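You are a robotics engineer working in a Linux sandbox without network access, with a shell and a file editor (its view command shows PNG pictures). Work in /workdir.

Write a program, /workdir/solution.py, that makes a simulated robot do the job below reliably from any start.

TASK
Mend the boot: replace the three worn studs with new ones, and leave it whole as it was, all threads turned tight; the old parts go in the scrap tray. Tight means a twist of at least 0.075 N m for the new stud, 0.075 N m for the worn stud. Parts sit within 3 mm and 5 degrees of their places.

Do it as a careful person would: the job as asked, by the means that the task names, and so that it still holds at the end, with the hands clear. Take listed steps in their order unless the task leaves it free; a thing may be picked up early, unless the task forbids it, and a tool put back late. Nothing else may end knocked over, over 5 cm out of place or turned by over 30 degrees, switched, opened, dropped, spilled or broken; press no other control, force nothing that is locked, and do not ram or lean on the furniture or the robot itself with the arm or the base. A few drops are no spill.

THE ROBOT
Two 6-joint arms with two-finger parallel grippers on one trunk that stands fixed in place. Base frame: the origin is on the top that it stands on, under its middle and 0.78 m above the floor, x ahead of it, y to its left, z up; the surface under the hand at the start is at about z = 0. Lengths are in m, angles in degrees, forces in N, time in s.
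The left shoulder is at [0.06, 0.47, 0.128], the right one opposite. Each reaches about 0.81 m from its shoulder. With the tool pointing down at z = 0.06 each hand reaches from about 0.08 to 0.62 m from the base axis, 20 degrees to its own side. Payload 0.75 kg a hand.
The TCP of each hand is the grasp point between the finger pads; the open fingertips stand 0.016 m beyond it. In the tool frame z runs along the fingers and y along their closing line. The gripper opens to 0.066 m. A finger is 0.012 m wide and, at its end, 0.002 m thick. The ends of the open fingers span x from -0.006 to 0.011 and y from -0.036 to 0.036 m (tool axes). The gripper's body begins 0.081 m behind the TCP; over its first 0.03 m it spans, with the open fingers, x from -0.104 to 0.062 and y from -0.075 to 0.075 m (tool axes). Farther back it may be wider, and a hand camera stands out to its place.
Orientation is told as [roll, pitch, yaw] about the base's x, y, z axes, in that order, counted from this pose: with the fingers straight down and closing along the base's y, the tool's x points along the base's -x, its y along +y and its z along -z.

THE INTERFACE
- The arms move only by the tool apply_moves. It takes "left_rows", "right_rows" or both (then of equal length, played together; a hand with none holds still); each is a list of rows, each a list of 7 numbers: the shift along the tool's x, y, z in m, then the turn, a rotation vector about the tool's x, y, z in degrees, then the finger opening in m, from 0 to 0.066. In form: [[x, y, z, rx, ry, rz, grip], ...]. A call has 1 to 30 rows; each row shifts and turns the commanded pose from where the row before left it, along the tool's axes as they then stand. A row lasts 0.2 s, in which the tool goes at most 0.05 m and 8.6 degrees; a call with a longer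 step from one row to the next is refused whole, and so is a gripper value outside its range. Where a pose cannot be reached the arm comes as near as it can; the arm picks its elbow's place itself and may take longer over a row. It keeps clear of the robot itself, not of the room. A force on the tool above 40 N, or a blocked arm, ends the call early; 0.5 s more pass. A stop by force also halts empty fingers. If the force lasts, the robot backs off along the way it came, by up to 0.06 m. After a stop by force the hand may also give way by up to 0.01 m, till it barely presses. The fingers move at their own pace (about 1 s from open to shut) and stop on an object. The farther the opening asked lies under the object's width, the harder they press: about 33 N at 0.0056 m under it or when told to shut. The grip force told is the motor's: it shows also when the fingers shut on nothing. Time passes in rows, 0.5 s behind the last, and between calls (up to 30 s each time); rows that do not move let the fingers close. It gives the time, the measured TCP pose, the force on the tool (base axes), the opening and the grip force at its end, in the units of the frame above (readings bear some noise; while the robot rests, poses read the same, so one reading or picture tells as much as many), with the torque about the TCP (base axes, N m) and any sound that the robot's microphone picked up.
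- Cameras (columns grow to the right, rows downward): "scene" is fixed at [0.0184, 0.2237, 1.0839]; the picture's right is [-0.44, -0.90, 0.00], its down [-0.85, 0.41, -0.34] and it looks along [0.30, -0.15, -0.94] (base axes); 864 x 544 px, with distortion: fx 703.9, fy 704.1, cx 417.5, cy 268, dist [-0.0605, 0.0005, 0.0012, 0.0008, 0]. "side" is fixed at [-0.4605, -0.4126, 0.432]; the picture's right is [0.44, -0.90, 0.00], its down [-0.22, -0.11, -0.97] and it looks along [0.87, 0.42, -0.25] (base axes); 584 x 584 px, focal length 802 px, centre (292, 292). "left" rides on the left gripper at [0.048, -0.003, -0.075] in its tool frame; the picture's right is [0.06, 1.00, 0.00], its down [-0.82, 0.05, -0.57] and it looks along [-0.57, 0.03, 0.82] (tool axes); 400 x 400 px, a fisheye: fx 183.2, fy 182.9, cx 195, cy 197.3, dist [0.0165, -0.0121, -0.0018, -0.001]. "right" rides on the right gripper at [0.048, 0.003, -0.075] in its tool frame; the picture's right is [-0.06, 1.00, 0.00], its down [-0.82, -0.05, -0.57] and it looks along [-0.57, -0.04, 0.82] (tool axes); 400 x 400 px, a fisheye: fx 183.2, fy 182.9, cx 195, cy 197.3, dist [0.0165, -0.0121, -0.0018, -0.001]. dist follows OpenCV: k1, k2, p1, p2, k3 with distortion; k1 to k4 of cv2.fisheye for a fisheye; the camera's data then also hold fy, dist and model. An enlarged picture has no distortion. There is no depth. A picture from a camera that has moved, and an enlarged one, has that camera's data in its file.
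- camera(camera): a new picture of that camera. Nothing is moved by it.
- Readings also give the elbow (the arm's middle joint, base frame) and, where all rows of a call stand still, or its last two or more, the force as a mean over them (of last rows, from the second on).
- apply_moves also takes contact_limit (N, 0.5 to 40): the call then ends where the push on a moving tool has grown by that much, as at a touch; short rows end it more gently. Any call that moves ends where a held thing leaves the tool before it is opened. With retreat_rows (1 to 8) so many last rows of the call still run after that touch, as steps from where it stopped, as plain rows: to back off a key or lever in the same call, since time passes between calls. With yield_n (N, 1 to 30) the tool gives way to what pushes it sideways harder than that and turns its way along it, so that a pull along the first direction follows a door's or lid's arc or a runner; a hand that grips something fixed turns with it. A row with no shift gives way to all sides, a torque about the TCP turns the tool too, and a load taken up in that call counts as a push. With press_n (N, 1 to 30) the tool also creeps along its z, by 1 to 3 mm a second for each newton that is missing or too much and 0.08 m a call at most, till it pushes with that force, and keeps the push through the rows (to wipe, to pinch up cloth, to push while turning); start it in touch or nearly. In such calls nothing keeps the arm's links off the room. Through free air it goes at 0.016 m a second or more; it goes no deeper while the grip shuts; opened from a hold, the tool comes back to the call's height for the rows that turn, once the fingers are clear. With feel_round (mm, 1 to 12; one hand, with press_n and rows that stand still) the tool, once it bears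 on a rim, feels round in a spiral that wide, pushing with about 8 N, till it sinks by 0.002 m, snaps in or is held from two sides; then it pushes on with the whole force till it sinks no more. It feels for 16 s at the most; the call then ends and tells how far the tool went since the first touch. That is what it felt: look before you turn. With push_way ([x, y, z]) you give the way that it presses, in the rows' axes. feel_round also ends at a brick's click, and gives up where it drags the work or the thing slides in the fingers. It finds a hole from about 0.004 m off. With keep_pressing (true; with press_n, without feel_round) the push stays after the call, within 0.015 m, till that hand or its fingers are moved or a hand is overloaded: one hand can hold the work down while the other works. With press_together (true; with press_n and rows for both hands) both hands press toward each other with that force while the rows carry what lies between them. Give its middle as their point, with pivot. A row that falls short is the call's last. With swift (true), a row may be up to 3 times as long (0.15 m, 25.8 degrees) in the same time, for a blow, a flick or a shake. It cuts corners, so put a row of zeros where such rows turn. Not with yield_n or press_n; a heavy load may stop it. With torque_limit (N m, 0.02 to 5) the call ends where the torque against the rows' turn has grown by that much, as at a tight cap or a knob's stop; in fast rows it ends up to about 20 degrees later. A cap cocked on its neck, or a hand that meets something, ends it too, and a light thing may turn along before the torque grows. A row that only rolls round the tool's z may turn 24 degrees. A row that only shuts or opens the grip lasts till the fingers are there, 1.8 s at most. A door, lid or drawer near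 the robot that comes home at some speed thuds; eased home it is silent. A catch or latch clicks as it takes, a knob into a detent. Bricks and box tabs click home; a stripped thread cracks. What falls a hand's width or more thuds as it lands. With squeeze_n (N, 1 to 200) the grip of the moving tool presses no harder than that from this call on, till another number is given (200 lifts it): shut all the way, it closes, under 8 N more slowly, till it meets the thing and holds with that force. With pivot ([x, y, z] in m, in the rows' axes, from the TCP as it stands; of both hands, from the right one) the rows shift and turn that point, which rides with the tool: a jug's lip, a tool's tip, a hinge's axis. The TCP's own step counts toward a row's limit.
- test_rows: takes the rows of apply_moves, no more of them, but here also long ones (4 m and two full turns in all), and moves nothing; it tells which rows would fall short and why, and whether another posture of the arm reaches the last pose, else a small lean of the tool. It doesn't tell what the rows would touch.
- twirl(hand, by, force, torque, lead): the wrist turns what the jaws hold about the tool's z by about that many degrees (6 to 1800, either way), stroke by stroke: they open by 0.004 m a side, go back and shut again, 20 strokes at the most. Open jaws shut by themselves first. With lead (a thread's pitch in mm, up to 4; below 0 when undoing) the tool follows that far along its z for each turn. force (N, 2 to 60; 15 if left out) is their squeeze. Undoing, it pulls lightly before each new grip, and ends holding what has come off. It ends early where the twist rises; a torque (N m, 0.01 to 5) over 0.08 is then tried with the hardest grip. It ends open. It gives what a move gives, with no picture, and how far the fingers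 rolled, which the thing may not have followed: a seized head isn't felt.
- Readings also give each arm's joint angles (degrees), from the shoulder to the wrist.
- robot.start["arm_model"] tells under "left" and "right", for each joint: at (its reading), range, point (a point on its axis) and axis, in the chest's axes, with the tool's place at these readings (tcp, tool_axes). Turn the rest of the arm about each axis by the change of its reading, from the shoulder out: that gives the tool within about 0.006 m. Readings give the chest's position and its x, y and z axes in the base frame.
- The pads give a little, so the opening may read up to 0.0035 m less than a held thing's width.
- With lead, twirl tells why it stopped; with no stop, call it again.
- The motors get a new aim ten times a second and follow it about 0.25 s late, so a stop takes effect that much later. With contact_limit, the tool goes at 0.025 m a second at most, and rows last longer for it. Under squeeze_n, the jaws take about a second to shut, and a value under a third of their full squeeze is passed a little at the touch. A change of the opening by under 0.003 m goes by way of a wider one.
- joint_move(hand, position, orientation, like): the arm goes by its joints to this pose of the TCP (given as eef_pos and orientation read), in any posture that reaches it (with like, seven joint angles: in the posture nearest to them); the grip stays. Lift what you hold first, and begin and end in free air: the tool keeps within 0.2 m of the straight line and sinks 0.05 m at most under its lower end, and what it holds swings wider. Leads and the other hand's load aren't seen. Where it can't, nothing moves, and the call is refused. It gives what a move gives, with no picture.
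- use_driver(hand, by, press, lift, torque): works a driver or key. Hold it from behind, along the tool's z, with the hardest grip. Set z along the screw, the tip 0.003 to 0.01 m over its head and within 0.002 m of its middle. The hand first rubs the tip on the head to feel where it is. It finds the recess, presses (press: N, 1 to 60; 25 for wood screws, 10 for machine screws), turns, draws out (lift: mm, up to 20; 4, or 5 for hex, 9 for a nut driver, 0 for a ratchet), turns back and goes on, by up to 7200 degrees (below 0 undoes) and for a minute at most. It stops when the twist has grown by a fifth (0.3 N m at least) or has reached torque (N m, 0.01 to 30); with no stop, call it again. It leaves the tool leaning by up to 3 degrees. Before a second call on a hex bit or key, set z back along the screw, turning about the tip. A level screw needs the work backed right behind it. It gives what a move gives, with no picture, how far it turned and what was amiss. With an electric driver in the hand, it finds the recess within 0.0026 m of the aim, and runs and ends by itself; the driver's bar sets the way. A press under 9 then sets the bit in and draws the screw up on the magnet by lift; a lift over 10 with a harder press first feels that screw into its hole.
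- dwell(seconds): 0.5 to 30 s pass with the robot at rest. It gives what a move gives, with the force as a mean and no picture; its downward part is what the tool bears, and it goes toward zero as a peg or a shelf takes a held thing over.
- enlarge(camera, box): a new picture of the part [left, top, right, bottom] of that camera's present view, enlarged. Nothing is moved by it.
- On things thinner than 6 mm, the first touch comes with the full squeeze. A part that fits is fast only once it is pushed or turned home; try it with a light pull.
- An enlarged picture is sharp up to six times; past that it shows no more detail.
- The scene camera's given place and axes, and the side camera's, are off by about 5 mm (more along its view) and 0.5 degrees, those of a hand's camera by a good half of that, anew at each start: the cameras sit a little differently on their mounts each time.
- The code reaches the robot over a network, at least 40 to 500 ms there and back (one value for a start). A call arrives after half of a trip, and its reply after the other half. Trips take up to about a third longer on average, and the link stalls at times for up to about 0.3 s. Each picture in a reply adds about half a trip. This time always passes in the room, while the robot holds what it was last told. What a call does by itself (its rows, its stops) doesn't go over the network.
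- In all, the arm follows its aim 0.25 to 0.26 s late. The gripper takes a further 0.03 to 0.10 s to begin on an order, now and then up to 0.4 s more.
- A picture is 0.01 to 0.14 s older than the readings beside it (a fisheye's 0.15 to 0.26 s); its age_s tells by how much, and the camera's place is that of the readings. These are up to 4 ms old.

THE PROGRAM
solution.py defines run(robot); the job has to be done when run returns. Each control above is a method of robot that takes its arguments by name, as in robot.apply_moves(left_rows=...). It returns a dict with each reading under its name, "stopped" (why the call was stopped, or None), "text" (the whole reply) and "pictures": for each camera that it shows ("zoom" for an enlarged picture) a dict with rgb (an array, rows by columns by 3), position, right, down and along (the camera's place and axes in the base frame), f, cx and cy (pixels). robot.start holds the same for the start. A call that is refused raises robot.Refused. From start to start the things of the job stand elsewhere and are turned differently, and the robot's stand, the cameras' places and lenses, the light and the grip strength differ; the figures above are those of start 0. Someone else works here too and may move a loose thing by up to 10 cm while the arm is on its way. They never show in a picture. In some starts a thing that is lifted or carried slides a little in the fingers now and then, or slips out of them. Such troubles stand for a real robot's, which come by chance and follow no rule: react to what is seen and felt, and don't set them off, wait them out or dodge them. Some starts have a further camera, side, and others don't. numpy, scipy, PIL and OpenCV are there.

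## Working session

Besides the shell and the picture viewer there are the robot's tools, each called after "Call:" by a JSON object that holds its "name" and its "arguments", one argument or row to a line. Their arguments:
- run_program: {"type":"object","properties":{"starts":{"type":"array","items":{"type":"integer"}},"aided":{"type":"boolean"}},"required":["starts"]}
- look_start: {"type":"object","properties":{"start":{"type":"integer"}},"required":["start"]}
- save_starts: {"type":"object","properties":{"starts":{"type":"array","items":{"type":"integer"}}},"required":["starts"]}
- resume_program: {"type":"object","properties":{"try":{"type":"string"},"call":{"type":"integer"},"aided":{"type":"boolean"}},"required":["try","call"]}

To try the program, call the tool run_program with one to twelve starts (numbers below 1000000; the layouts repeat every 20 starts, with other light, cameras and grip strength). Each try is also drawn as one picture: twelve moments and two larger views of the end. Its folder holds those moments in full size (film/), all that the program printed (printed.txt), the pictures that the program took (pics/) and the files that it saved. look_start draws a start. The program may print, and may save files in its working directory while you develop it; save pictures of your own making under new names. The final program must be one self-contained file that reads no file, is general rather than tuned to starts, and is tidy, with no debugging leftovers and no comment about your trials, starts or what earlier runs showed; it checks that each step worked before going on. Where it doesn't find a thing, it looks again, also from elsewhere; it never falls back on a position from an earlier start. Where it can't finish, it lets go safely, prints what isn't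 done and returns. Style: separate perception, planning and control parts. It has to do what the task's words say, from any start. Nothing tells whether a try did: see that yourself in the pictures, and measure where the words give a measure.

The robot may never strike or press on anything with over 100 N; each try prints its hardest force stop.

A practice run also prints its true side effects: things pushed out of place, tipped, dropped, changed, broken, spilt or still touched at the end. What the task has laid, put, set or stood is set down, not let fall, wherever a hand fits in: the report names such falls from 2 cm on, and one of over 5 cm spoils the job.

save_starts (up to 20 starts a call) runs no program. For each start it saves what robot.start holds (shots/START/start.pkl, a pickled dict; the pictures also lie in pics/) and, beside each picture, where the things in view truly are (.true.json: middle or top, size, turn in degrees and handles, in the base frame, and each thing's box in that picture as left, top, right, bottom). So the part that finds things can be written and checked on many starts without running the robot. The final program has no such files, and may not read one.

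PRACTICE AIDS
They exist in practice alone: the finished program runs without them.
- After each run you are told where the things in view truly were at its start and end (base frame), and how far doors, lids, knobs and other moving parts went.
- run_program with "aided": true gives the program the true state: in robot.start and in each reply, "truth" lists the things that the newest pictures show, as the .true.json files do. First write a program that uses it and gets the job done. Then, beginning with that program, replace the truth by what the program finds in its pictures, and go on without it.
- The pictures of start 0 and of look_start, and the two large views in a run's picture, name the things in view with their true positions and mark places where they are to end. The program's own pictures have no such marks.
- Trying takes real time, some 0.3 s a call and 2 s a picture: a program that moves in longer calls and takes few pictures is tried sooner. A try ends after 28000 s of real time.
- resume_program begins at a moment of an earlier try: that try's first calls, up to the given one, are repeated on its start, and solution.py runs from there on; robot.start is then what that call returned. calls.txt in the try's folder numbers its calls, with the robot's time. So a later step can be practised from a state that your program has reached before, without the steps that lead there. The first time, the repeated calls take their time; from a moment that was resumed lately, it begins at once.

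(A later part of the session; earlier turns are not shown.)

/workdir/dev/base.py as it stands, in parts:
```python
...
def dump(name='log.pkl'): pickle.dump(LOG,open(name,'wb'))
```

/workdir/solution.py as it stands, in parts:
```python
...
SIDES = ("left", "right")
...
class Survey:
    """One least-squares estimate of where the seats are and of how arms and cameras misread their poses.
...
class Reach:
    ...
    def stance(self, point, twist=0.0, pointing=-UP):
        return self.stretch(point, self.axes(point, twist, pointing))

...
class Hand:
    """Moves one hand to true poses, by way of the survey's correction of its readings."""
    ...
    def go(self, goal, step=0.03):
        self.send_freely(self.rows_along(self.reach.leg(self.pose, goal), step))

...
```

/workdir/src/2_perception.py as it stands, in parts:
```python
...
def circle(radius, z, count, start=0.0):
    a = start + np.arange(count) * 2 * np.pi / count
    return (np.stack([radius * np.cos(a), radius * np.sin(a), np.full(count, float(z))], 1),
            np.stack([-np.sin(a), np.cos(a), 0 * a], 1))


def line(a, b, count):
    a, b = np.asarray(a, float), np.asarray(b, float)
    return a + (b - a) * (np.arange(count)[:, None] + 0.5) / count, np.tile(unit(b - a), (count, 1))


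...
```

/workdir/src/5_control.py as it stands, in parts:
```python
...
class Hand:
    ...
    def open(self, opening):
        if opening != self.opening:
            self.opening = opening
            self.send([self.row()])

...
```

```bash
cd /workdir && head -135 runs/014_start0/out.txt | cut -c1-200
```

```text
  #1 t1 r n3  [ 307.4 -174.4  298.8] lean 0.8 w0 el62 g65.8 F [-0.7 -0.5 -0.8] Tz -0.01   
  #2 t4 r n12  [ 305.5 -471.3  312.9] lean 0.5 w-1 el90 g65.8 F [3.8 0.5 2.7] Tz 0.01   
  place new True [ 405.7 -146.4  134.9] yaw 30 [-6.3  4.6 -6.1]
  place worn True [408.1 -85.9 134.9] yaw 30 [-5.9  5.1 -6.1]
  place worn True [354.   41.4 134.9] yaw 30 [-6.   6.4 -6.1]
  place worn True [ 345.1 -146.3  134.9] yaw 29 [-6.9  4.7 -6.1]
  place new True [343.4 -85.6 134.9] yaw 30 [-6.6  5.4 -6.1]
  place new True [399.3  41.4 134.9] yaw 30 [-5.7  6.4 -6.1]
  place new False [248.1  51.1  17.6] yaw 30 [-6.9  8.1 -7.4]
  place new False [248.4  98.7  17.6] yaw 30 [-6.6  8.7 -7.4]
  place new False [247.9   3.5  17.6] yaw 29 [-7.1  7.5 -7.4]
=== step right [ 345.1 -146.3  134.9] [247.9   3.5  17.6]
  #6 t13 r n14  [ 341.6 -146.9  240. ] lean 0.6 w-29 el65 g65.8 F [-4.1 -5.1 -3.6] Tz -0.00   
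  LOOK right vis [0, 2, 3, 4, 5] 4n:0.4 3wZ:0.0/0.8 0n:0.2 2wZ:0.0/-1.4 own [-0. -0. -0.  0.  0. -0.] lev 139.7 17.7 brd [ 0.  0. -0.]
    finger 0.88809806 [1.1 2.  1.5]
    finger 0.85539997 [1.9 2.5 0. ]
  #12 t17 r n4  [ 329.5 -135.1  246.5] lean 4.3 w46 el65 g65.8 F [-3.8 -3.7 -1.7] Tz -0.01   
  #13 t18 r n3  [ 348.4 -140.6  181.8] lean 0.6 w48 el76 g65.8 F [-0.4  0.9  3.4] Tz -0.01   
  LOOK right vis [0, 2, 3, 6, 8] 6n:3.2 8nZ:0.0/-5.4 3wZ:0.0/0.1 0n:1.2 2wZ:0.1/5.4 own [-0.1  0.  -0.1 -0.   0.  -0.1] lev 141.5 23.2 brd [ 0.  0. -0.]
  #18 t21 r n1  [ 349.9 -140.9  177.4] lean 1.0 w48 el76 g27.1 F [1.2 1.  2.1] Tz -0.03   
  #19 t22 r n3  [ 348.  -139.6  165.2] lean 0.2 w48 el78 g27.1 F [0.4 1.4 2.2] Tz 0.01   
  #20 t23 r n1  [ 346.5 -139.7  164.3] lean 0.5 w48 el78 g27.1 F [-3.3 -4.2 -1.4] Tz -0.04   
  #21 t24 r n2  [ 349.5 -139.1  164.3] lean 0.4 w48 el78 g27.1 F [1.2 3.5 0.5] Tz 0.02   
  #22 t25 r n1  [ 348.7 -140.9  164.2] lean 0.2 w48 el78 g27.1 F [ 0.6  1.  -2.6] Tz -0.02   
    settle 4 [0.5 0.2 0.9] 0.225
  #23 t26 r n4  [ 350.6 -140.6  154.2] lean 0.5 w48 el80 g27.1 F [3.2 3.8 1.6] Tz 0.02   
  #24 t28 r n3  [ 350.  -140.1  145.3] lean 0.2 w48 el81 g27.1 F [0.2 0.  1.8] Tz -0.06   
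  #25 t29 r n2  [ 348.5 -140.8  144.7] lean 0.4 w48 el81 g27.1 F [3.9 6.2 0.1] Tz 0.04   
  #26 t30 r n1  [ 348.6 -141.1  145.1] lean 0.4 w48 el81 g27.1 F [ 3.   3.7 -1.6] Tz 0.06   
  #27 t30 r n1  [ 350.  -140.4  147.8] lean 0.4 w49 el81 g27.1 F [2.8 3.2 0.3] Tz -0.01   
  #28 t31 r n2  [ 348.6 -141.2  148.1] lean 0.1 w48 el81 g27.1 F [-3.2 -4.  -1.6] Tz -0.05   
    settle 5 [ 0.6  0.5 -1. ] 0.108
  #29 t33 r n1 {'squeeze_n': 200} [ 348.1 -140.7  148.3] lean 0.2 w48 el81 g15.2 F [-3.2 -4.5  0.3] Tz -0.03  [('worn', [0.352, -0.151, 0.145], -180.0, 0)] 
  #30 t35 r n8  [ 348.4 -141.   148.4] lean 0.1 w-11 el81 g15.2 F [-2.4 -2.4  0.5] Tz -0.01  [('worn', [0.352, -0.151, 0.145], -121.0, 0)] 
  #31 t36 r n1  [ 348.  -140.7  148.4] lean 0.3 w-12 el81 g27.5 F [-1.2 -1.5  0.2] Tz -0.04   
  #32 t38 r n6  [ 348.2 -140.8  148.5] lean 0.2 w108 el81 g27.5 F [ 0.  -1.8  0.1] Tz 0.03   
  #33 t39 r n1  [ 348.2 -141.   145.5] lean 0.3 w108 el81 g27.5 F [2.1 2.5 3. ] Tz 0.01   
  #34 t39 r n1  [ 347.5 -142.5  146.3] lean 0.5 w108 el81 g27.5 F [-3.8 -4.4 -2.5] Tz 0.00   
    settle 2 [0.8 1.5 0.9] 0.399
  #35 t41 r n1 {'squeeze_n': 20} [ 349.4 -142.2  146.8] lean 0.3 w108 el81 g15.7 F [1.8 2.  1.4] Tz -0.04  [('worn', [0.352, -0.151, 0.145], -121.0, 0)] 
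  #36 t44 r n12  [ 347.3 -141.2  147.4] lean 0.5 w-150 el81 g15.7 F [-1.2 -0.7  3.7] Tz -0.05  [('worn', [0.352, -0.151, 0.146], 137.0, 0)] 
    undone 317
  #37 t45 r n1  [ 347.7 -141.6  147.5] lean 0.6 w-150 el81 g26.9 F [0.1 1.2 1. ] Tz -0.05   
  #38 t48 r n14  [ 347.9 -141.3  147.5] lean 0.4 w149 el81 g26.9 F [-1.4 -0.7 -1.2] Tz -0.01   
    settle 0 [-0.6  0.1  0.5] 0
  #39 t50 r n1 {'squeeze_n': 20} [ 348.5 -141.6  147.4] lean 0.5 w150 el81 g15.8 F [0.8 0.6 0. ] Tz -0.01  [('worn', [0.352, -0.151, 0.146], 137.0, 0)] 
  #40 t53 r n14  [ 347.9 -141.1  148.1] lean 0.5 w-150 el81 g15.8 F [-1.2 -0.5  2. ] Tz -0.00  [('worn', [0.352, -0.151, 0.147], 77.0, 0)] 
    undone 617
  #41 t54 r n1  [ 348.3 -141.5  148. ] lean 0.6 w-150 el81 g26.9 F [-0.4 -0.8 -0.4] Tz -0.02   
  #42 t57 r n14  [ 347.7 -141.9  148.2] lean 0.7 w150 el81 g26.9 F [-1.2  0.  -0.6] Tz 0.00   
    settle 0 [0.2 0.8 0.5] 0
  #43 t59 r n1 {'squeeze_n': 20} [ 348.4 -141.7  148.2] lean 0.6 w150 el81 g15.8 F [-1.7 -4.  -0.2] Tz -0.00  [('worn', [0.352, -0.151, 0.147], 77.0, 0)] 
  #44 t62 r n14  [ 348.  -141.2  148.9] lean 0.6 w-149 el80 g15.8 F [ 0.5 -1.2  0.5] Tz -0.04  [('worn', [0.352, -0.151, 0.147], 17.0, 0)] 
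    undone 916
  #45 t63 r n1  [ 347.4 -141.5  149.3] lean 0.7 w-150 el80 g26.7 F [-3.3 -4.4 -2.2] Tz -0.04   
  #46 t67 r n14  [ 348.1 -141.9  149.5] lean 0.7 w150 el80 g26.7 F [1.8 1.  1.1] Tz -0.02   
    settle 0 [-0.1  0.7  0.1] 0
  #47 t68 r n1 {'squeeze_n': 20} [ 348.6 -141.4  149.5] lean 0.6 w150 el80 g15.9 F [ 0.4 -1.1  0. ] Tz 0.03  [('worn', [0.352, -0.151, 0.147], 17.0, 0)] 
  #48 t71 r n14  [ 348.2 -141.   150.3] lean 0.6 w-150 el80 g15.9 F [1.8 1.3 1.3] Tz 0.00  [('worn', [0.352, -0.151, 0.148], -43.0, 0)] 
    undone 1.22e+03
  #49 t72 r n1  [ 347.6 -141.2  150.3] lean 0.7 w-150 el80 g26.8 F [ 1.   1.7 -0.8] Tz -0.02   
  #50 t76 r n14  [ 347.4 -141.5  150.5] lean 0.8 w150 el80 g26.8 F [-1.6 -1.9 -2.1] Tz 0.00   
    settle 0 [ 0.7  0.5 -0.1] 0
  #51 t77 r n1 {'squeeze_n': 20} [ 348.3 -141.6  150.6] lean 0.7 w150 el80 g15.7 F [1.8 2.1 1. ] Tz 0.01  [('worn', [0.352, -0.151, 0.148], -43.0, 0)] 
  #52 t81 r n14  [ 347.7 -141.1  151.4] lean 0.7 w-150 el80 g15.7 F [ 0.1 -0.8 -0.7] Tz -0.04  [('worn', [0.352, -0.151, 0.149], -103.0, 0)] 
    undone 1.52e+03
  #53 t82 r n1  [ 347.9 -141.7  151.4] lean 0.9 w-150 el80 g26.8 F [-0.4 -0.5 -1.5] Tz 0.01   
  #54 t85 r n14  [ 347.6 -141.6  151.9] lean 0.8 w150 el80 g26.8 F [-2.9 -3.2 -2.7] Tz -0.01   
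    settle 0 [ 0.1  0.4 -0.6] 0
  #55 t86 r n1 {'squeeze_n': 20} [ 348.3 -141.9  151.7] lean 0.7 w150 el80 g15.6 F [0.7 0.7 0.2] Tz -0.01  [('worn', [0.352, -0.151, 0.149], -103.0, 0)] 
  #56 t90 r n14  [ 347.6 -141.3  152.6] lean 0.8 w-150 el80 g15.6 F [-1.  -0.6  0.6] Tz -0.04  [('worn', [0.352, -0.151, 0.15], -163.0, 0)] 
    undone 1.81e+03
  #57 t91 r n1  [ 348.  -141.1  152.5] lean 0.7 w-150 el80 g26.7 F [3.2 4.4 1.3] Tz 0.02   
  #58 t94 r n14  [ 348.2 -141.3  152.6] lean 0.7 w150 el80 g26.7 F [2.  2.5 0.3] Tz -0.00   
    settle 0 [-0.5  0.1 -0.6] 0
  #59 t96 r n1 {'squeeze_n': 20} [ 348.2 -141.7  152.8] lean 0.7 w150 el80 g15.8 F [ 0.5 -0.4 -0.5] Tz -0.03  [('worn', [0.352, -0.151, 0.15], -163.0, 0)] 
  #60 t98 r n9  [ 348.6 -139.9  153.4] lean 0.4 w-44 el80 g15.8 F [0.9 0.2 0.1] Tz -0.05  [('worn', [0.352, -0.151, 0.15], 32.0, 0)] 
    undone 2.01e+03
  #61 t99 r n1  [ 348.3 -140.4  153.5] lean 0.5 w-45 el80 g27.0 F [ 0.4  0.9 -1.1] Tz -0.04   
  #62 t101 r n8  [ 347.7 -141.4  153.4] lean 0.8 w134 el80 g27.0 F [-2.  -2.4 -1.4] Tz -0.02   
    settle 0 [ 0.8  1.4 -0.7] 0
  #63 t103 r n1 {'squeeze_n': 20} [ 348.4 -141.3  153.9] lean 0.7 w135 el79 g15.6 F [-3.  -3.7  0.2] Tz -0.02  [('worn', [0.352, -0.151, 0.15], 33.0, 0)] 
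  #64 t106 r n13  [ 347.7 -141.   154.5] lean 0.8 w-150 el79 g15.5 F [ 1.7  1.9 -0.2] Tz 0.01  [('worn', [0.352, -0.151, 0.151], -43.0, 1)] 
    undone 2.29e+03
  #65 t107 r n3  [ 347.3 -141.2  157.5] lean 0.9 w-150 el79 g15.5 F [ 0.  -1.9 -2.6] Tz 0.01  [('worn', [0.351, -0.151, 0.154], -43.0, 1)] 
  #66 t109 r n4  [ 347.  -141.6  160.6] lean 1.2 w-150 el78 g15.5 F [-0.7 -1.4 -3.1] Tz 0.02  [('worn', [0.351, -0.152, 0.157], -42.0, 1)] 
  #67 t111 r n6  [ 347.1 -140.8  210.6] lean 1.1 w-150 el68 g15.5 F [-1.5 -0.5 -3.9] Tz 0.03  [('worn', [0.351, -0.151, 0.207], -42.0, 1)] 
  #68 t112 r n4  [ 264.8 -177.7  215.7] lean 11.6 w-120 el100 g15.5 F [3.2 4.9 1.7] Tz -0.02  [('worn', [0.269, -0.186, 0.213], -64.0, 12)] 
    tray [ 263.9 -176.8   28.2] [ 263.9 -181.8   28.2]
  #70 t114 r n2  [ 251.6 -212.3  212.3] lean 0.8 w-121 el99 g15.5 F [-2.7 -3.7 -2.8] Tz -0.03  [('worn', [0.255, -0.221, 0.209], -67.0, 1)] 
  #71 t117 r n14  [ 254.4 -209.7   48.2] lean 0.3 w-121 el120 g15.5 F [-0.3  0.7  2.4] Tz -0.02  [('worn', [0.257, -0.218, 0.045], -67.0, 1)] 
  #72 t118 r n1  [ 254.8 -212.2   42.8] lean 0.4 w-121 el121 g15.5 F [0.2 0.7 3. ] Tz -0.00  [('worn', [0.257, -0.22, 0.039], -67.0, 0)] 
    settle 1 [-0.9  0.4  0.4] 0.403
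  #73 t122 r n21 {'contact_limit': 5} [ 256.2 -213.1   29.3] lean 0.6 w-121 el122 g15.5 F [0.3 0.1 1.3] Tz 0.01 stopped in row 16 (right hand): the force on the tool changed by as mu [('worn', [0.258,
  #74 t123 r n1  [ 256.  -213.4   29.2] lean 0.6 w-121 el122 g26.6 F [ 0.   1.5 -1. ] Tz 0.01   
  #75 t127 r n16  [ 256.3 -215.9  204.9] lean 1.5 w-122 el98 g26.6 F [-0.3 -0.5 -3. ] Tz 0.02   
  #76 t129 r n9  [254.3   7.8 222.4] lean 1.6 w-112 el31 g26.6 F [ -3.1 -10.3  -4.8] Tz 0.04   
  #77 t130 r n1  [254.    8.1 221.6] lean 1.5 w-112 el31 g65.7 F [-1.1 -3.6 -1.9] Tz 0.02   
  LOOK right vis [2, 4, 6, 7, 8] 7n:0.1 8nZ:0.1/2.0 6n:0.3 4n:0.1 2w:0.1 own [ 0.   0.  -0.   0.  -0.1 -0. ] lev 143.4 26.0 brd [-0.4 -0.3  0.2]
  #80 t134 r n12  [254.8   5.4  79.6] lean 0.6 w-111 el66 g65.7 F [-0.8 -1.8  1.9] Tz 0.02   
  LOOK right vis [7, 8] 7nZ:0.0/-2.1 8nZ:0.0/0.5 own [-0.   0.  -0.1 -0.   0.  -0. ] lev 143.5 27.0 brd [-0.2 -0.3  0.2]
  #84 t138 r n1  [252.7   4.2  77. ] lean 0.1 w-111 el66 g26.8 F [-1.5 -2.3  1. ] Tz 0.03   
  #85 t139 r n5  [254.6   3.   52.8] lean 0.2 w-112 el69 g26.8 F [1.2 1.2 2.7] Tz 0.02   
  #86 t140 r n2  [255.7   1.   47.3] lean 0.5 w-112 el70 g26.8 F [ 3.5  8.5 -0.1] Tz -0.02   
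  #87 t141 r n2  [252.4   0.4  47.3] lean 0.6 w-111 el70 g26.8 F [ 1.4  3.9 -3.2] Tz 0.01   
  #88 t142 r n1  [252.4   2.5  50.9] lean 0.2 w-112 el70 g26.8 F [ 0.7  1.5 -2.2] Tz -0.03   
  #89 t143 r n2  [252.5   3.7  52. ] lean 0.4 w-112 el70 g26.8 F [-0.4 -0.6  0.3] Tz 0.00   
  #90 t144 r n1  [253.5   0.8  52.3] lean 0.3 w-112 el70 g26.8 F [-3.3 -7.4 -0.2] Tz 0.01   
    settle 6 [-0.2  1.4 -1.7] 0.286
  #91 t146 r n5  [255.1   3.8  36.4] lean 0.4 w-112 el71 g26.8 F [-0.2  1.2  2.9] Tz 0.01   
  #92 t146 r n1  [253.3   1.3  30.7] lean 0.1 w-112 el72 g26.8 F [-0.4 -0.2  1.2] Tz -0.02   
  #93 t147 r n1  [252.8   0.2  31. ] lean 0.4 w-112 el72 g26.8 F [-3.3 -8.9 -1. ] Tz 0.00   
  #94 t148 r n1  [252.5   2.8  32.9] lean 0.0 w-111 el71 g26.8 F [-1.6 -6.7 -0.9] Tz -0.01   
  #95 t149 r n1  [253.1   4.4  33.1] lean 0.4 w-111 el71 g26.8 F [1.6 3.6 1.7] Tz 0.00   
  #96 t150 r n1  [251.9   2.2  30.9] lean 0.2 w-112 el72 g26.8 F [ 2.9  7.4 -0.2] Tz -0.00   
  #97 t151 r n2  [255.    1.5  34.2] lean 0.4 w-112 el71 g26.8 F [-0.2 -3.2 -1.9] Tz 0.03   
    settle 6 [-1.8  0.6 -1.7] 0.462
  #98 t152 r n1 {'squeeze_n': 20} [255.6   1.3  34.4] lean 0.6 w-112 el71 g15.8 F [ 1.9  2.5 -0.1] Tz -0.03  [('new ', [0.255, -0.005, 0.032], 179.0, 0)] 
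  #99 t154 r n5  [254.    1.   52.3] lean 0.7 w-112 el69 g15.8 F [ 0.2  1.3 -3.3] Tz -0.00  [('new ', [0.254, -0.005, 0.05], 180.0, 1)] 
  #100 t158 r n14  [252.2  -0.1 228.7] lean 1.0 w-112 el33 g15.8 F [ -4.1 -10.1  -5.6] Tz -0.03  [('new ', [0.252, -0.007, 0.226], 180.0, 1)] 
  #101 t160 r n8  [ 352.9 -143.6  205.8] lean 1.1 w-120 el69 g15.8 F [6.3 7.7 3. ] Tz -0.02  [('new ', [0.352, -0.151, 0.203], 168.0, 1)] 
  LOOK right vis [0, 1, 2, 3, 5] 1w:0.1 0n:0.0 3sZ:0.0/-1.5 5nZ:0.0/0.7 2w:0.5 own [ 0.  -0.  -0.   0.1 -0.   0. ] lev 144.0 27.6 brd [-0.3  0.2  0.1]
    held 0.59 [-2.7 -0.1 23.7] [-0.3  0.3  0. ] guess [-2.5 -0.9 22.3] [ 0.4 -0.5  0. ]
  #106 t163 r n6  [ 353.  -142.2  181.4] lean 0.4 w-156 el74 g15.8 F [5.7 5.7 2.3] Tz -0.03  [('new ', [0.353, -0.151, 0.178], -157.0, 1)] 
  LOOK right vis [0, 1, 4] 0nZ:0.0/2.2 1wZ:0.0/1.8 4nZ:0.0/0.0 own [-0.  -0.   0.2 -0.   0.  -0. ] lev 143.3 26.7 brd [-0.3  0.1  0.1]
    held 0.581 [-3.1 -0.1 24.3] [-0.1  0.9  0. ] guess [-2.7 -0.1 23.7] [-0.3  0.3  0. ]
  #112 t166 r n4  [ 353.3 -142.5  172.7] lean 0.3 w-156 el76 g15.8 F [2.3 2.8 2.1] Tz 0.00  [('new ', [0.352, -0.151, 0.168], -156.0, 1)] 
  #113 t168 r n3  [ 352.8 -141.3  164.5] lean 0.8 w-156 el77 g15.8 F [1.3 0.7 2.4] Tz 0.02  [('new ', [0.352, -0.15, 0.16], -157.0, 1)] 
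  #114 t168 r n1  [ 354.2 -144.4  162.1] lean 1.2 w-156 el77 g15.8 F [-2.9 -2.9 -1.4] Tz 0.02  [('new ', [0.353, -0.153, 0.158], -157.0, 2)] 
  #115 t169 r n1  [ 354.  -143.2  162.5] lean 1.3 w-156 el77 g15.8 F [-2.9 -5.  -1.6] Tz -0.00  [('new ', [0.353, -0.152, 0.158], -157.0, 2)] 
  #116 t170 r n1  [ 355.3 -143.2  162.6] lean 0.9 w-156 el77 g15.8 F [-0.8 -1.  -2.8] Tz 0.01  [('new ', [0.354, -0.152, 0.158], -157.0, 1)] 
  #117 t171 r n1  [ 353.6 -141.7  162.9] lean 1.1 w-156 el77 g15.8 F [ 0.6 -0.5 -2.5] Tz -0.03  [('new ', [0.353, -0.15, 0.159], -157.0, 2)] 
  #118 t172 r n1  [ 354.5 -142.3  163.6] lean 0.7 w-156 el77 g15.8 F [5.6 7.1 1.1] Tz 0.02  [('new ', [0.353, -0.151, 0.159], -157.0, 1)] 
    settle 6 [-0.3 -0.4 -0.1] 0.205
  #119 t174 r n12 {'contact_limit': 5} [ 354.1 -142.5  158. ] lean 0.3 w-156 el79 g15.8 F [-0.9  0.9 -0.1] Tz 0.02 stopped in row 11 (right hand): the force on the tool changed by as mu [('new ', [0.3
```

```bash
cd /workdir && cat > v.sh <<'E'
#!/bin/sh
# compact view: v.sh run from to
sed -n "${2},${3}p" runs/$1/out.txt | sed -e "s/stopped in row \([0-9]*\) ([a-z ]*): \(the [a-z]*\).\{0,45\}/STOP\1 \2 /; s/{'squeeze_n': \([0-9]*\)}/sq\1/; s/{'\([a-z]\)[a-z_]*': \([0-9.]*\)}/\1\2/; s/[][(),']//g; s/  */ /g; s/ lean / L/"
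E
sh v.sh 014_start0 136 185 | grep -v 'g2[67]'; grep -n -E "===|TROUBLE|tight" runs/014_start*/out.txt
```

```text
 #120 t176 r n4 p5 354.4 -144.6 157.4 L0.1 w-116 el79 g15.8 F 1. -0.5 10.8 Tz 0.03 new 0.352 -0.151 0.153 165.0 0 
 #121 t177 r n4 p5 353.3 -146.7 157. L0.4 w-76 el80 g15.6 F -4.6 -6.9 11.5 Tz 0.07 new 0.352 -0.151 0.153 126.0 0 
 #122 t179 r n4 p5 350.9 -147. 156.8 L0.9 w-36 el80 g15.6 F -10.2 -11.3 5.6 Tz 0.08 new 0.352 -0.151 0.153 84.0 0 
 #123 t180 r n4 p5 349.9 -144.9 156. L0.8 w4 el80 g15.6 F -5.4 -4.8 8.3 Tz 0.03 new 0.352 -0.151 0.153 45.0 0 
 #124 t182 r n4 p5 349.6 -143.7 155.7 L0.7 w44 el80 g15.6 F -5.6 -3.6 8.3 Tz 0.02 new 0.352 -0.151 0.153 5.0 0 
 #125 t183 r n4 p5 349.9 -143. 155.4 L0.6 w84 el80 g15.6 F -4.4 -2.8 6.1 Tz 0.04 new 0.352 -0.151 0.153 -36.0 0 
 #126 t184 r n3 349.9 -142.8 155.4 L0.6 w84 el80 g15.8 F -6.6 -6.2 -2.6 Tz 0.01 new 0.352 -0.151 0.153 -36.0 0 
 #127 t186 r n4 350. -142.9 155.6 L1.1 w84 el79 g15.8 F -7.9 -6.5 -9. Tz 0.02 new 0.352 -0.151 0.153 -36.0 0 
 #128 t187 r n3 349.9 -142.9 155.8 L1.4 w84 el78 g15.8 F -5.6 -5.1 -14.7 Tz 0.02 new 0.352 -0.151 0.153 -36.0 0 
 settle 3 1.8 1.1 -0.5 0.266
 #134 t195 r n1 sq20 348.3 -145. 154.4 L1.0 w-155 el80 g15.8 F -3.7 -4.9 0.1 Tz 0.04 new 0.352 -0.151 0.153 -36.0 0 
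 #135 t199 r n14 t0.07 350.5 -146. 153.7 L1.3 w150 el79 g15.8 F -2.7 -2.9 2.2 Tz 0.02 new 0.352 -0.151 0.152 18.0 0 
 done 545
 settle 1 1.9 -0.5 0.4 0.584
 #139 t206 r n1 sq20 348.1 -144.5 153. L0.5 w-150 el81 g15.5 F 4.9 6. 0.6 Tz -0.01 new 0.352 -0.151 0.152 18.0 0 
 #140 t210 r n14 t0.07 349.9 -146.5 152.5 L0.5 w149 el81 g15.5 F 1.6 2. 0.7 Tz 0.02 new 0.351 -0.152 0.151 78.0 0 
 done 845
 settle 0 0.4 -0.1 0.4 0
 #143 t216 r n1 sq20 348. -144.9 152.2 L0.6 w-150 el81 g15.8 F 2.6 2.6 0.9 Tz 0.01 new 0.351 -0.152 0.151 78.0 0 
 #144 t221 r n14 t0.07 349.1 -146.7 151.9 L0.5 w150 el81 g15.8 F 1.9 3.1 1.4 Tz -0.01 new 0.351 -0.152 0.15 138.0 0 
 done 1.14e+03
 settle 0 -0.5 0.5 -0.7 0
 #147 t226 r n1 sq20 348.3 -145.1 152.4 L0.3 w-150 el81 g15.5 F 3.2 5.1 0.3 Tz 0.02 new 0.351 -0.152 0.15 138.0 0 
 #148 t230 r n14 t0.07 349.6 -146.1 151.9 L0.2 w149 el81 g15.5 F 0.6 2.4 2.4 Tz 0.02 new 0.351 -0.152 0.15 -162.0 0 
 done 1.44e+03
 settle 0 0.4 0.3 -0.5 0
 #151 t236 r n1 sq20 348.3 -145.2 151.2 L0.4 w-150 el82 g15.8 F 0.3 2.2 -0.3 Tz -0.02 new 0.351 -0.152 0.15 -162.0 0 
 #152 t240 r n14 t0.07 349.4 -145.9 150.8 L0.2 w150 el82 g15.8 F 1.2 2. -0.6 Tz -0.00 new 0.351 -0.152 0.149 -102.0 0 
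 done 1.74e+03
 settle 0 -0.1 0.6 -0.8 0
 #155 t246 r n1 sq20 348.6 -145. 151. L0.5 w-150 el82 g15.9 F 3.7 4.9 1.2 Tz -0.04 new 0.351 -0.152 0.149 -102.0 0 
 #156 t250 r n14 t0.07 349.6 -145.5 150.5 L0.4 w150 el82 g15.9 F 2.7 4. 2.8 Tz 0.02 new 0.351 -0.152 0.148 -42.0 0 
 done 2.04e+03
runs/014_start0/out.txt:12:=== step right [ 345.1 -146.3  134.9] [247.9   3.5  17.6]
runs/014_start0/out.txt:202:    tight True 8.2
runs/014_start0/out.txt:204:=== step right [412.7 -83.1 143.3] [254.1  49.8  26.7]
runs/014_start0/out.txt:406:    tight True 10.9
runs/014_start0/out.txt:408:=== step left [356.2  40.3 144. ] [252.6  94.   28. ]
runs/014_start0/out.txt:448:TROUBLE a stud slipped out of the fingers
runs/014_start1/out.txt:14:=== step left [346.7 136.4 127.9] [242.8 190.1  25.4]
runs/014_start1/out.txt:210:    tight True 15.4
runs/014_start1/out.txt:212:=== step right [350.2 -52.4 139.7] [253.1  94.9  25.4]
runs/014_start1/out.txt:343:TROUBLE a new stud did not catch its thread
```

```bash
cd /workdir && sh v.sh 014_start0 186 203 | grep -v 'g2[67]'; echo; sh v.sh 014_start0 408 448; echo; sh v.sh 014_start1 296 343
```

```text
 settle 0 0.1 1. -0.9 0
 #159 t255 r n1 sq20 348.6 -145.1 149.9 L0.5 w-150 el82 g15.8 F 0.7 1.8 -0.5 Tz 0.02 new 0.351 -0.152 0.148 -42.0 0 
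 #160 t256 r n2 t0.07 348.5 -144.6 149.9 L0.6 w-123 el82 g15.8 F 2.6 3.7 0.7 Tz 0.03 new 0.351 -0.152 0.148 -69.0 0 
 done 2.07e+03
 settle 0 -0.6 1. -0.9 0
 #163 t259 r n1 sq20 349.3 -144.5 150. L0.6 w-123 el82 g15.9 F 3. 4.9 -0.3 Tz 0.01 new 0.351 -0.152 0.148 -69.0 0 
 #164 t262 r n31 t0.05 349.7 -144.4 150. L0.6 w-44 el82 g15.9 F -1.8 -2.1 0.1 Tz -0.14 STOP11 the torque -0.152 0.148 -148.0 0 
 done 2.15e+03
 #165 t263 r n1 sq200 349.7 -144.4 150. L0.6 w-45 el82 g15.8 F -2.2 -2.6 -0.2 Tz -0.09 new 0.351 -0.152 0.148 -148.0 0 
 #166 t264 r n3 349.7 -144.4 150. L0.6 w-44 el82 g15.8 F 0.9 1.7 2.3 Tz 0.11 new 0.351 -0.152 0.148 -149.0 0 
 #167 t266 r n3 349.7 -144.4 150. L0.6 w-42 el82 g15.8 F 1.8 2.2 2.5 Tz 0.13 new 0.351 -0.152 0.148 -151.0 0 
 #168 t267 r n3 349.7 -144.4 150. L0.6 w-39 el82 g15.8 F 2.5 3.2 1.7 Tz 0.14 new 0.351 -0.152 0.148 -153.0 0 
 #169 t268 r n3 349.7 -144.4 150. L0.6 w-37 el82 g15.8 F 2.8 3.8 3.4 Tz 0.19 new 0.351 -0.152 0.148 -155.0 0 
 tight True 8.2

=== step left 356.2 40.3 144. 252.6 94. 28. 
 #347 t542 r n10 413. -84.4 261.1 L10.0 w-34 el32 g27.6 F 5.5 6.3 1.6 Tz -0.03 
 #348 t546 r n17 297.4 -472.6 314.1 L2.3 w-3 el91 g27.6 F 3.3 -0.9 2.6 Tz 0.03 
 #349 t550 l n18 356.1 43.2 207.6 L1.7 w30 el36 g65.9 F -6.4 7.9 -3.7 Tz 0.00 
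 LOOK left vis 0 1 2 3 4 7 2wZ:0.0/0.7 7n:0.6 0nZ:0.2/-2.4 4n:1.3 3n:0.7 1n:1.8 own 0. 0. -0. -0. 0. 0. lev 144.5 28.4 brd -1. -1.3 0.1
 finger 0.85664684 2.7 -1.5 0.8
 finger 0.89056295 2.3 0.1 1.2
 #355 t554 l n4 354.8 50.1 215.5 L2.3 w-53 el34 g65.9 F -4. 7.4 -2.3 Tz -0.01 
 #356 t556 l n2 358.1 37.6 181.3 L0.4 w-55 el36 g65.9 F -3.8 5.8 -2.3 Tz -0.00 
 LOOK left vis 2 4 5 7 4nZ:0.1/0.7 7nZ:0.2/-0.6 5n:0.8 2wZ:0.0/0.8 own -0.1 0.2 -0.2 0. 0.1 0.2 lev 145.3 28.9 brd -0.8 -1.8 0.1
 #361 t558 l n1 362. 36.5 178.2 L0.4 w-55 el36 g26.8 F -2.2 4.1 -1.1 Tz -0.01 
 #362 t559 l n1 362.8 36.4 167.4 L0.2 w-54 el40 g26.8 F 7.6 -10.7 2.9 Tz -0.01 
 #363 t560 l n2 361.2 36.6 171.5 L0.2 w-55 el39 g26.8 F -5.7 8.6 -3.5 Tz -0.01 
 settle 2 0.6 -0.1 -2.7 0.19
 #364 t562 l n5 361.4 36.1 143.3 L0.8 w-55 el45 g26.8 F 6.1 -9.3 2.2 Tz 0.03 
 #365 t563 l n3 361.4 36.2 152.6 L0.4 w-54 el45 g26.8 F 6.2 -11.4 3. Tz 0.04 
 #366 t564 l n2 361. 37.2 154.2 L0.2 w-54 el45 g26.8 F -1.6 2.9 -1.2 Tz -0.01 
 #367 t565 l n1 362.1 36.5 154.3 L0.4 w-54 el45 g26.8 F 0.4 -0.2 2.4 Tz -0.02 
 #368 t566 l n1 362.3 37.3 150.3 L0.0 w-54 el45 g26.8 F 0.5 -1. 2.8 Tz -0.03 
 #369 t567 l n1 362. 37.9 147.4 L0.4 w-54 el46 g26.8 F -5. 9.3 -1.9 Tz -0.01 
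 #370 t568 l n1 360.7 35.6 149.6 L0.3 w-55 el44 g26.8 F -3.7 6.7 -2.1 Tz 0.02 
 settle 6 1.1 0.9 1.2 0.327
 #371 t569 l n1 sq200 361.1 36.1 150.9 L0.4 w-55 el44 g15.4 F -5.6 10.6 0.3 Tz 0.02 worn 0.359 0.033 0.145 180.0 0 
 #372 t571 l n8 361.3 35.5 151.1 L0.7 w-114 el43 g15.4 F -1.8 4. 1.8 Tz -0.03 worn 0.359 0.033 0.145 -121.0 0 
 #373 t572 l n1 362.4 34. 149.7 L0.2 w-114 el43 g27.7 F 3.5 -5.3 2.6 Tz -0.02 
 #374 t575 l n11 360.7 34.2 147.8 L0.6 w125 el44 g27.7 F 3.5 -4.8 2.5 Tz 0.00 
 #375 t576 l n2 360.4 37. 148.8 L1.2 w126 el44 g27.7 F 0.2 -0.7 -1.6 Tz 0.01 
 #376 t577 l n1 361.9 34.8 151. L0.4 w125 el43 g27.7 F 0. -0.8 -2.7 Tz 0.00 
 settle 2 -0.6 0.6 -0.1 0.411
 #377 t578 l n1 sq20 363.8 35.9 151.6 L0.3 w125 el43 g15.8 F 4.4 -6.2 2.3 Tz 0.02 worn 0.359 0.033 0.145 -123.0 0 
 #378 t581 l n12 361.7 34. 152.7 L0.3 w-150 el43 g15.6 F -2.2 4.8 -3.6 Tz -0.02 worn 0.359 0.033 0.146 153.0 0 
 undone 334
 #379 t582 l n1 361.9 33.7 153.2 L0.2 w-150 el42 g26.9 F 1.1 -1.3 -1. Tz -0.01 
 #380 t586 l n14 363.1 33.4 155. L0.3 w150 el42 g26.9 F -1.3 3.3 -3.7 Tz -0.02 
 #381 t587 l n2 362. 35. 146.3 L0.3 w150 el45 g26.9 F 7.4 -10.6 2.9 Tz 0.04 
 #382 t588 l n1 360.5 35.8 149.1 L0.5 w150 el44 g26.9 F 3.4 -3.5 -1.8 Tz 0.02 
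 #383 t589 l n1 362.2 31.5 157.7 L1.1 w149 el43 g26.9 F 5.7 -8.1 1.9 Tz -0.03 
 settle 3 -0.4 2.4 -6. 0.845
 #384 t590 l n1 sq20 365.5 33.9 156.4 L1.0 w149 el43 g16.0 F 2.2 -0.9 0.1 Tz 0.02 worn 0.359 0.033 0.146 144.0 0 
 #385 t592 l n14 373.2 40.7 157.5 L1.2 w91 el43 g0.1 F -0.4 0.4 -0.9 Tz 0.01 STOP5 the held 
TROUBLE a stud slipped out of the fingers

 #248 t435 r n14 261.1 -117.2 57.2 L1.3 w-125 el101 g15.6 F 0.5 0.6 1.6 Tz 0.03 worn 0.259 -0.117 0.059 -60.0 2 
 #249 t436 r n2 260.1 -120.6 46.3 L0.2 w-125 el102 g15.6 F 0.9 0.1 2.4 Tz -0.02 worn 0.258 -0.12 0.048 -60.0 1 
 settle 1 -0.3 0. -0.3 0.259
 #250 t442 r n21 c5 259.6 -122.4 24.1 L0.3 w-124 el104 g15.6 F -0.5 -1.4 0.7 Tz -0.01 STOP21 the force 7 -0.122 0.026 -60.0 1 
 #251 t443 r n1 259.5 -124.4 24.1 L0.7 w-124 el104 g26.5 F -1.7 -1.4 -0.7 Tz 0.03 
 #252 t447 r n16 259.8 -122.7 202.7 L1.9 w-124 el80 g26.5 F 0.3 0.9 -3.4 Tz -0.03 
 #253 t449 r n9 256.1 90.9 223.3 L21.6 w-114 el34 g26.5 F -4.1 -10.5 -4. Tz -0.01 
 #254 t451 r n1 257.1 91.9 225.2 L21.9 w-114 el33 g65.6 F -3.9 -11.2 -5.1 Tz 0.03 
 LOOK right vis 1 3 4 6 8 1n:0.1 8nZ:0.0/0.2 6n:0.5 3n:0.2 own 0. -0. 0. 0. 0. -0. lev 141.6 26.3 brd -0.1 0. -0.1
 #257 t456 r n12 257.7 99.7 82.5 L5.9 w-114 el17 g65.6 F -2.4 -5.4 0.1 Tz 0.00 
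 LOOK right vis 6 8 6nZ:0.0/0.9 8nZ:0.0/1.3 own -0.1 0. 0. 0. 0.1 0.1 lev 142.2 26.7 brd 0.2 -0. -0.2
 #261 t460 r n1 257.2 99.2 82.1 L5.5 w-114 el13 g26.8 F -0.2 -1.9 0.6 Tz 0.05 
 #262 t461 r n4 256. 96.9 44.4 L4.1 w-114 el28 g26.8 F 5.9 14.1 -0.3 Tz 0.02 
 #263 t462 r n2 257.2 95.9 49. L4.9 w-114 el31 g26.8 F 4.4 15.6 -0.5 Tz 0.02 
 settle 2 -0.1 0.3 1.2 0.507
 #264 t464 r n4 256.9 96.6 41.8 L5.1 w-114 el33 g26.8 F 1. 0.9 0.3 Tz -0.00 
 #265 t465 r n2 258.5 96.9 39. L5.4 w-114 el34 g26.8 F 2.3 3.1 2.5 Tz -0.01 
 #266 t467 r n2 258.5 95.4 32.7 L4.3 w-114 el32 g27.1 F -3.4 -11.5 0.8 Tz 0.01 
 #267 t468 r n2 258.5 96. 32.7 L4.7 w-114 el33 g27.2 F 4.5 11.9 5.4 Tz 0.01 
 #268 t469 r n2 257.2 96.8 32.8 L4.3 w-114 el31 g27.2 F -4. -12.7 2.4 Tz -0.00 
 settle 4 -0.1 -0.6 -0.6 0.32
 #269 t471 r n1 sq20 255.4 98.1 32.2 L4.4 w-114 el32 g15.8 F 3.3 6.9 10. Tz 0.04 new 0.256 0.097 0.032 180.0 2 
 #270 t472 r n5 254.4 97.7 54.5 L4.1 w-114 el25 g15.8 F -4. -10.8 -1.1 Tz -0.02 new 0.254 0.096 0.054 180.0 1 
 #271 t476 r n14 254.2 99.6 196.4 L19.9 w-114 el34 g15.8 F -0.4 -0.9 -3.1 Tz -0.01 new 0.254 0.098 0.198 179.0 17 
 #272 t478 r n8 354.2 -50.7 212.8 L1.1 w-125 el36 g15.8 F -0.8 -0.6 -3. Tz -0.02 new 0.354 -0.053 0.215 174.0 2 
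 LOOK right vis 0 1 2 3 4 5 0n:0.3 5sZ:0.0/-1.9 1n:0.2 2w:0.4 4nZ:0.0/-0.4 3n:0.2 own -0. -0. -0.1 0.1 -0. -0. lev 142.3 26.8 brd 0.2 0.3 -0.2
 held 0.557 1.3 0. 19.9 -2.4 -0.7 0. guess 1.5 2.2 20.4 -4.2 -1.3 0. 
 #277 t483 r n6 353.9 -48.6 177.7 L2.5 w-160 el49 g15.8 F 4.6 5.2 0.3 Tz -0.02 new 0.353 -0.05 0.18 -151.0 1 
 LOOK right vis 0 1 2 2wZ:0.0/2.8 0nZ:0.0/1.5 1nZ:0.0/0.5 own 0. -0.1 0.3 -0. -0. 0. lev 142.6 27.0 brd 0.2 0.3 -0.2
 held 0.546 1. -0. 20.2 -2.8 -1.1 0. guess 1.3 0. 19.9 -2.4 -0.7 0. 
 #283 t487 r n4 353.2 -50. 159.5 L2.4 w-160 el54 g15.8 F 7.4 9.7 2.5 Tz -0.04 new 0.352 -0.051 0.161 -150.0 1 
 #284 t488 r n1 354.9 -49.8 159.3 L3.4 w-160 el56 g15.8 F 6.7 9.4 2.4 Tz -0.01 new 0.354 -0.051 0.161 -151.0 1 
 #285 t490 r n2 355.2 -51.2 163.3 L2.9 w-160 el55 g15.8 F -3.9 -4.6 -2.4 Tz -0.03 new 0.354 -0.052 0.164 -151.0 0 
 #286 t490 r n1 354.3 -48.6 162.1 L3.4 w-160 el55 g15.8 F 0.7 0.9 2.2 Tz 0.03 new 0.353 -0.05 0.163 -151.0 1 
 #287 t492 r n1 352.4 -50.4 156.9 L2.8 w-160 el56 g15.8 F 1.8 1.8 2. Tz -0.01 new 0.351 -0.051 0.158 -151.0 1 
 #288 t492 r n1 354.6 -52. 156.2 L2.6 w-160 el56 g15.8 F -6.3 -8. -3.7 Tz 0.00 new 0.354 -0.053 0.157 -151.0 1 
 #289 t494 r n3 355.5 -50.3 157.7 L2.9 w-160 el55 g15.8 F 0.3 1. -1.2 Tz -0.01 new 0.355 -0.051 0.159 -151.0 1 
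 settle 6 -1.3 0.3 1.1 0.298
 #290 t495 r n12 c5 356.7 -48.4 155.6 L3.4 w-160 el56 g15.8 F 5.2 6.5 2.3 Tz 0.03 STOP4 the force 56 -0.05 0.157 -151.0 1 
 #291 t497 r n4 p5 357.6 -47.7 152.5 L4.3 w-120 el58 g15.8 F 5.5 7.5 7.1 Tz 0.04 new 0.357 -0.05 0.154 169.0 3 
 #292 t499 r n4 p5 357.9 -47.7 152.9 L4.6 w-81 el58 g15.8 F 5.3 8. 6.4 Tz 0.03 new 0.357 -0.051 0.154 129.0 5 
 #293 t500 r n4 p5 359.1 -48.2 152.8 L4.7 w-41 el58 g15.8 F 3.6 4.9 7.3 Tz 0.03 new 0.357 -0.052 0.154 89.0 6 
 #294 t502 r n4 p5 360.3 -48.8 152.8 L4.8 w-0 el59 g15.8 F 2.3 2.2 6.3 Tz 0.01 new 0.356 -0.053 0.154 49.0 7 
 #295 t503 r n4 p5 360.3 -49.5 152.6 L4.7 w40 el59 g15.7 F -0.4 -1.2 4.8 Tz 0.03 new 0.355 -0.052 0.154 9.0 7 
 #296 t505 r n4 p5 360. -49.9 152.5 L4.9 w80 el59 g15.7 F 1.1 0.2 4.3 Tz 0.00 new 0.355 -0.051 0.154 -31.0 6 
 #297 t506 r n4 355.5 -48.7 153.1 L4.5 w80 el59 g15.8 F -5.4 -7.6 -2.9 Tz 0.01 new 0.35 -0.05 0.154 -31.0 7 
 #298 t508 r n3 355.3 -49.1 157.5 L4.3 w80 el58 g15.8 F -5.6 -7.8 -3.3 Tz -0.02 new 0.35 -0.05 0.158 -31.0 7 
TROUBLE a new stud did not catch its thread
```

```bash
cd /workdir && cat > tools/plot.py <<'E'
import numpy as np, cv2
def plot(series, name, cols=3, w=400, h=200):
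    rows=(len(series)+cols-1)//cols; im=np.full((rows*h,cols*w,3),255,np.uint8)
    C=[(200,0,0),(0,0,220),(0,150,0),(0,150,200),(150,0,150)]
    for k,(title,curves) in enumerate(series):
        ox,oy=(k%cols)*w,(k//cols)*h
        curves=[c if isinstance(c,tuple) else (np.arange(len(c)),c) for c in curves]
        X=np.concatenate([c[0] for c in curves]);Y=np.concatenate([c[1] for c in curves])
        fx=lambda x:ox+10+(x-X.min())/(np.ptp(X)+1e-9)*(w-20); fy=lambda y:oy+h-8-(y-Y.min())/(np.ptp(Y)+1e-9)*(h-28)
        if Y.min()<0<Y.max(): cv2.line(im,(ox,int(fy(0))),(ox+w,int(fy(0))),(200,200,200))
        for c,col in zip(curves,C):
            P=np.stack([fx(np.array(c[0])),fy(np.array(c[1]))],1).astype(int)
            if len(c)==2: cv2.polylines(im,[P],False,col,1,cv2.LINE_AA)
            for p in P: cv2.circle(im,tuple(map(int,p)),2,col,-1)
        cv2.putText(im,'%s [%.2f,%.2f]'%(title,Y.min(),Y.max()),(ox+5,oy+14),0,.45,(0,0,0)); cv2.rectangle(im,(ox,oy),(ox+w,oy+h),(150,150,150))
    cv2.imwrite(name,im)
E
python3 - <<'E'
import pickle,numpy as np,sys
sys.path.insert(0,'/workdir/tools'); from plot import plot
D,_=pickle.load(open('/workdir/runs/012_start1/d.pkl','rb'))
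S=[]
for h in ('left','right'):
    L=D[h]
    for j in range(6): S.append((h+str(j),[L[:,j]-L[0,j],L[:,6+j]-L[0,j]]))
plot(S,'/workdir/pics/j.png',3,420,190)
print(D['left'][:3])
E
```

```text
[[ 5.56000000e+01  4.57000000e+01  1.81000000e+01  1.00000000e-01
   1.17000000e+02  2.00000000e+00  5.56000000e+01  4.74000000e+01
   1.52000000e+01 -2.00000000e-01  1.18800000e+02  1.80000000e+00
  -3.45445866e-01 -1.96789052e-01  2.64533510e-01 -2.12004463e-01
   6.32519845e-01  4.30770836e-02]
 [ 5.59000000e+01  4.61000000e+01  1.85000000e+01  7.00000000e-01
   1.17600000e+02  2.60000000e+00  5.59000000e+01  4.73000000e+01
   1.95000000e+01  2.00000000e-01  1.17300000e+02  2.40000000e+00
   9.67471285e-02  2.63856694e-01 -1.07647408e+00  1.05883598e-03
  -1.94500359e+00  1.31988883e-02]
 [ 5.62000000e+01  4.65000000e+01  1.89000000e+01  1.30000000e+00
   1.18200000e+02  3.20000000e+00  5.61000000e+01  4.72000000e+01
   1.96000000e+01  1.10000000e+00  1.18100000e+02  3.10000000e+00
  -1.09675503e-01  5.90760952e-01 -6.01731037e-02 -9.76053689e-02
  -6.31992817e-01  2.23986240e-02]]
```

View /workdir/pics/j.png

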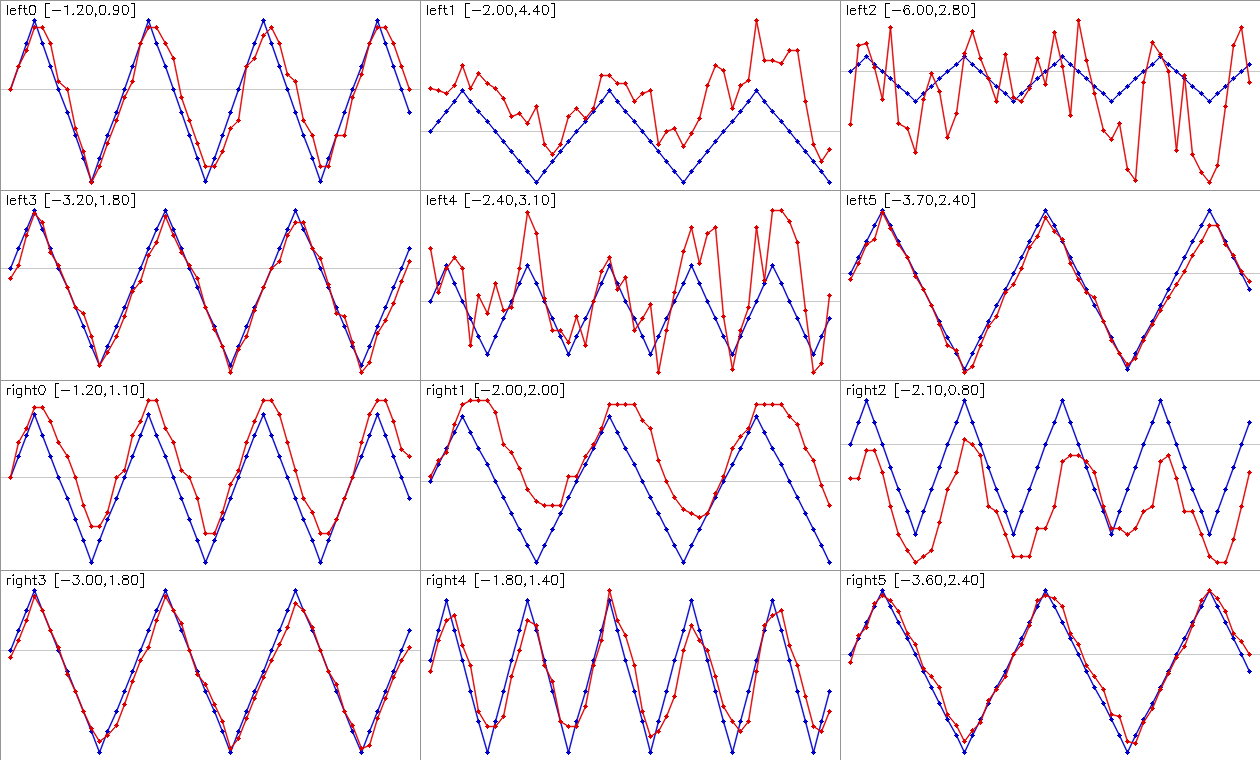

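```bash
cd /workdir && cat > dev/x1.py <<'E'
def run(robot):
    S=Survey(robot.start); H={s:Hand(robot,s,S) for s in SIDES}
    H['right'].go(H['right'].reach.stance(np.array([.35,-.17,.23]),0)); H['left'].go(H['left'].reach.stance(np.array([.36,.09,.23]),0))
    L=[]
    def call(tag,rows,**kw):
        r=robot.apply_moves(left_rows=rows,right_rows=rows,**kw); L.append((tag,rows,{k:v for k,v in r.items() if k!='pictures'}))
    Z=[0,0,0,0,0,0,.066]
    def st(x=0,y=0,z=0): return [x*1e-3,y*1e-3,z*1e-3,0,0,0,.066]
    for k in range(25): call('z1',[Z])
    for k in range(4):
        r=robot.dwell(seconds=.5); L.append(('dw',[],{k:v for k,v in r.items() if k!='pictures'}))
    for k in range(10): call('z6',[Z]*6)
    for d in (dict(z=8),dict(z=-8),dict(x=6),dict(x=-6),dict(y=6),dict(y=-6)):
        call('step',[st(**d)])
        for k in range(5): call('z1',[Z])
    for k in range(3):
        for sg in (1,-1):
            for j in range(6): call('ramp',[st(z=sg*2)]*2)
    for k in range(2):
        for sg in (1,-1):
            for j in range(4): call('rampc',[st(z=sg*2)]*3,contact_limit=30)
    pickle.dump(L,open('d.pkl','wb'))
E
cat src/[0-9]_*.py src/dev.py dev/x1.py > solution.py
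```

```text
(no output)
```

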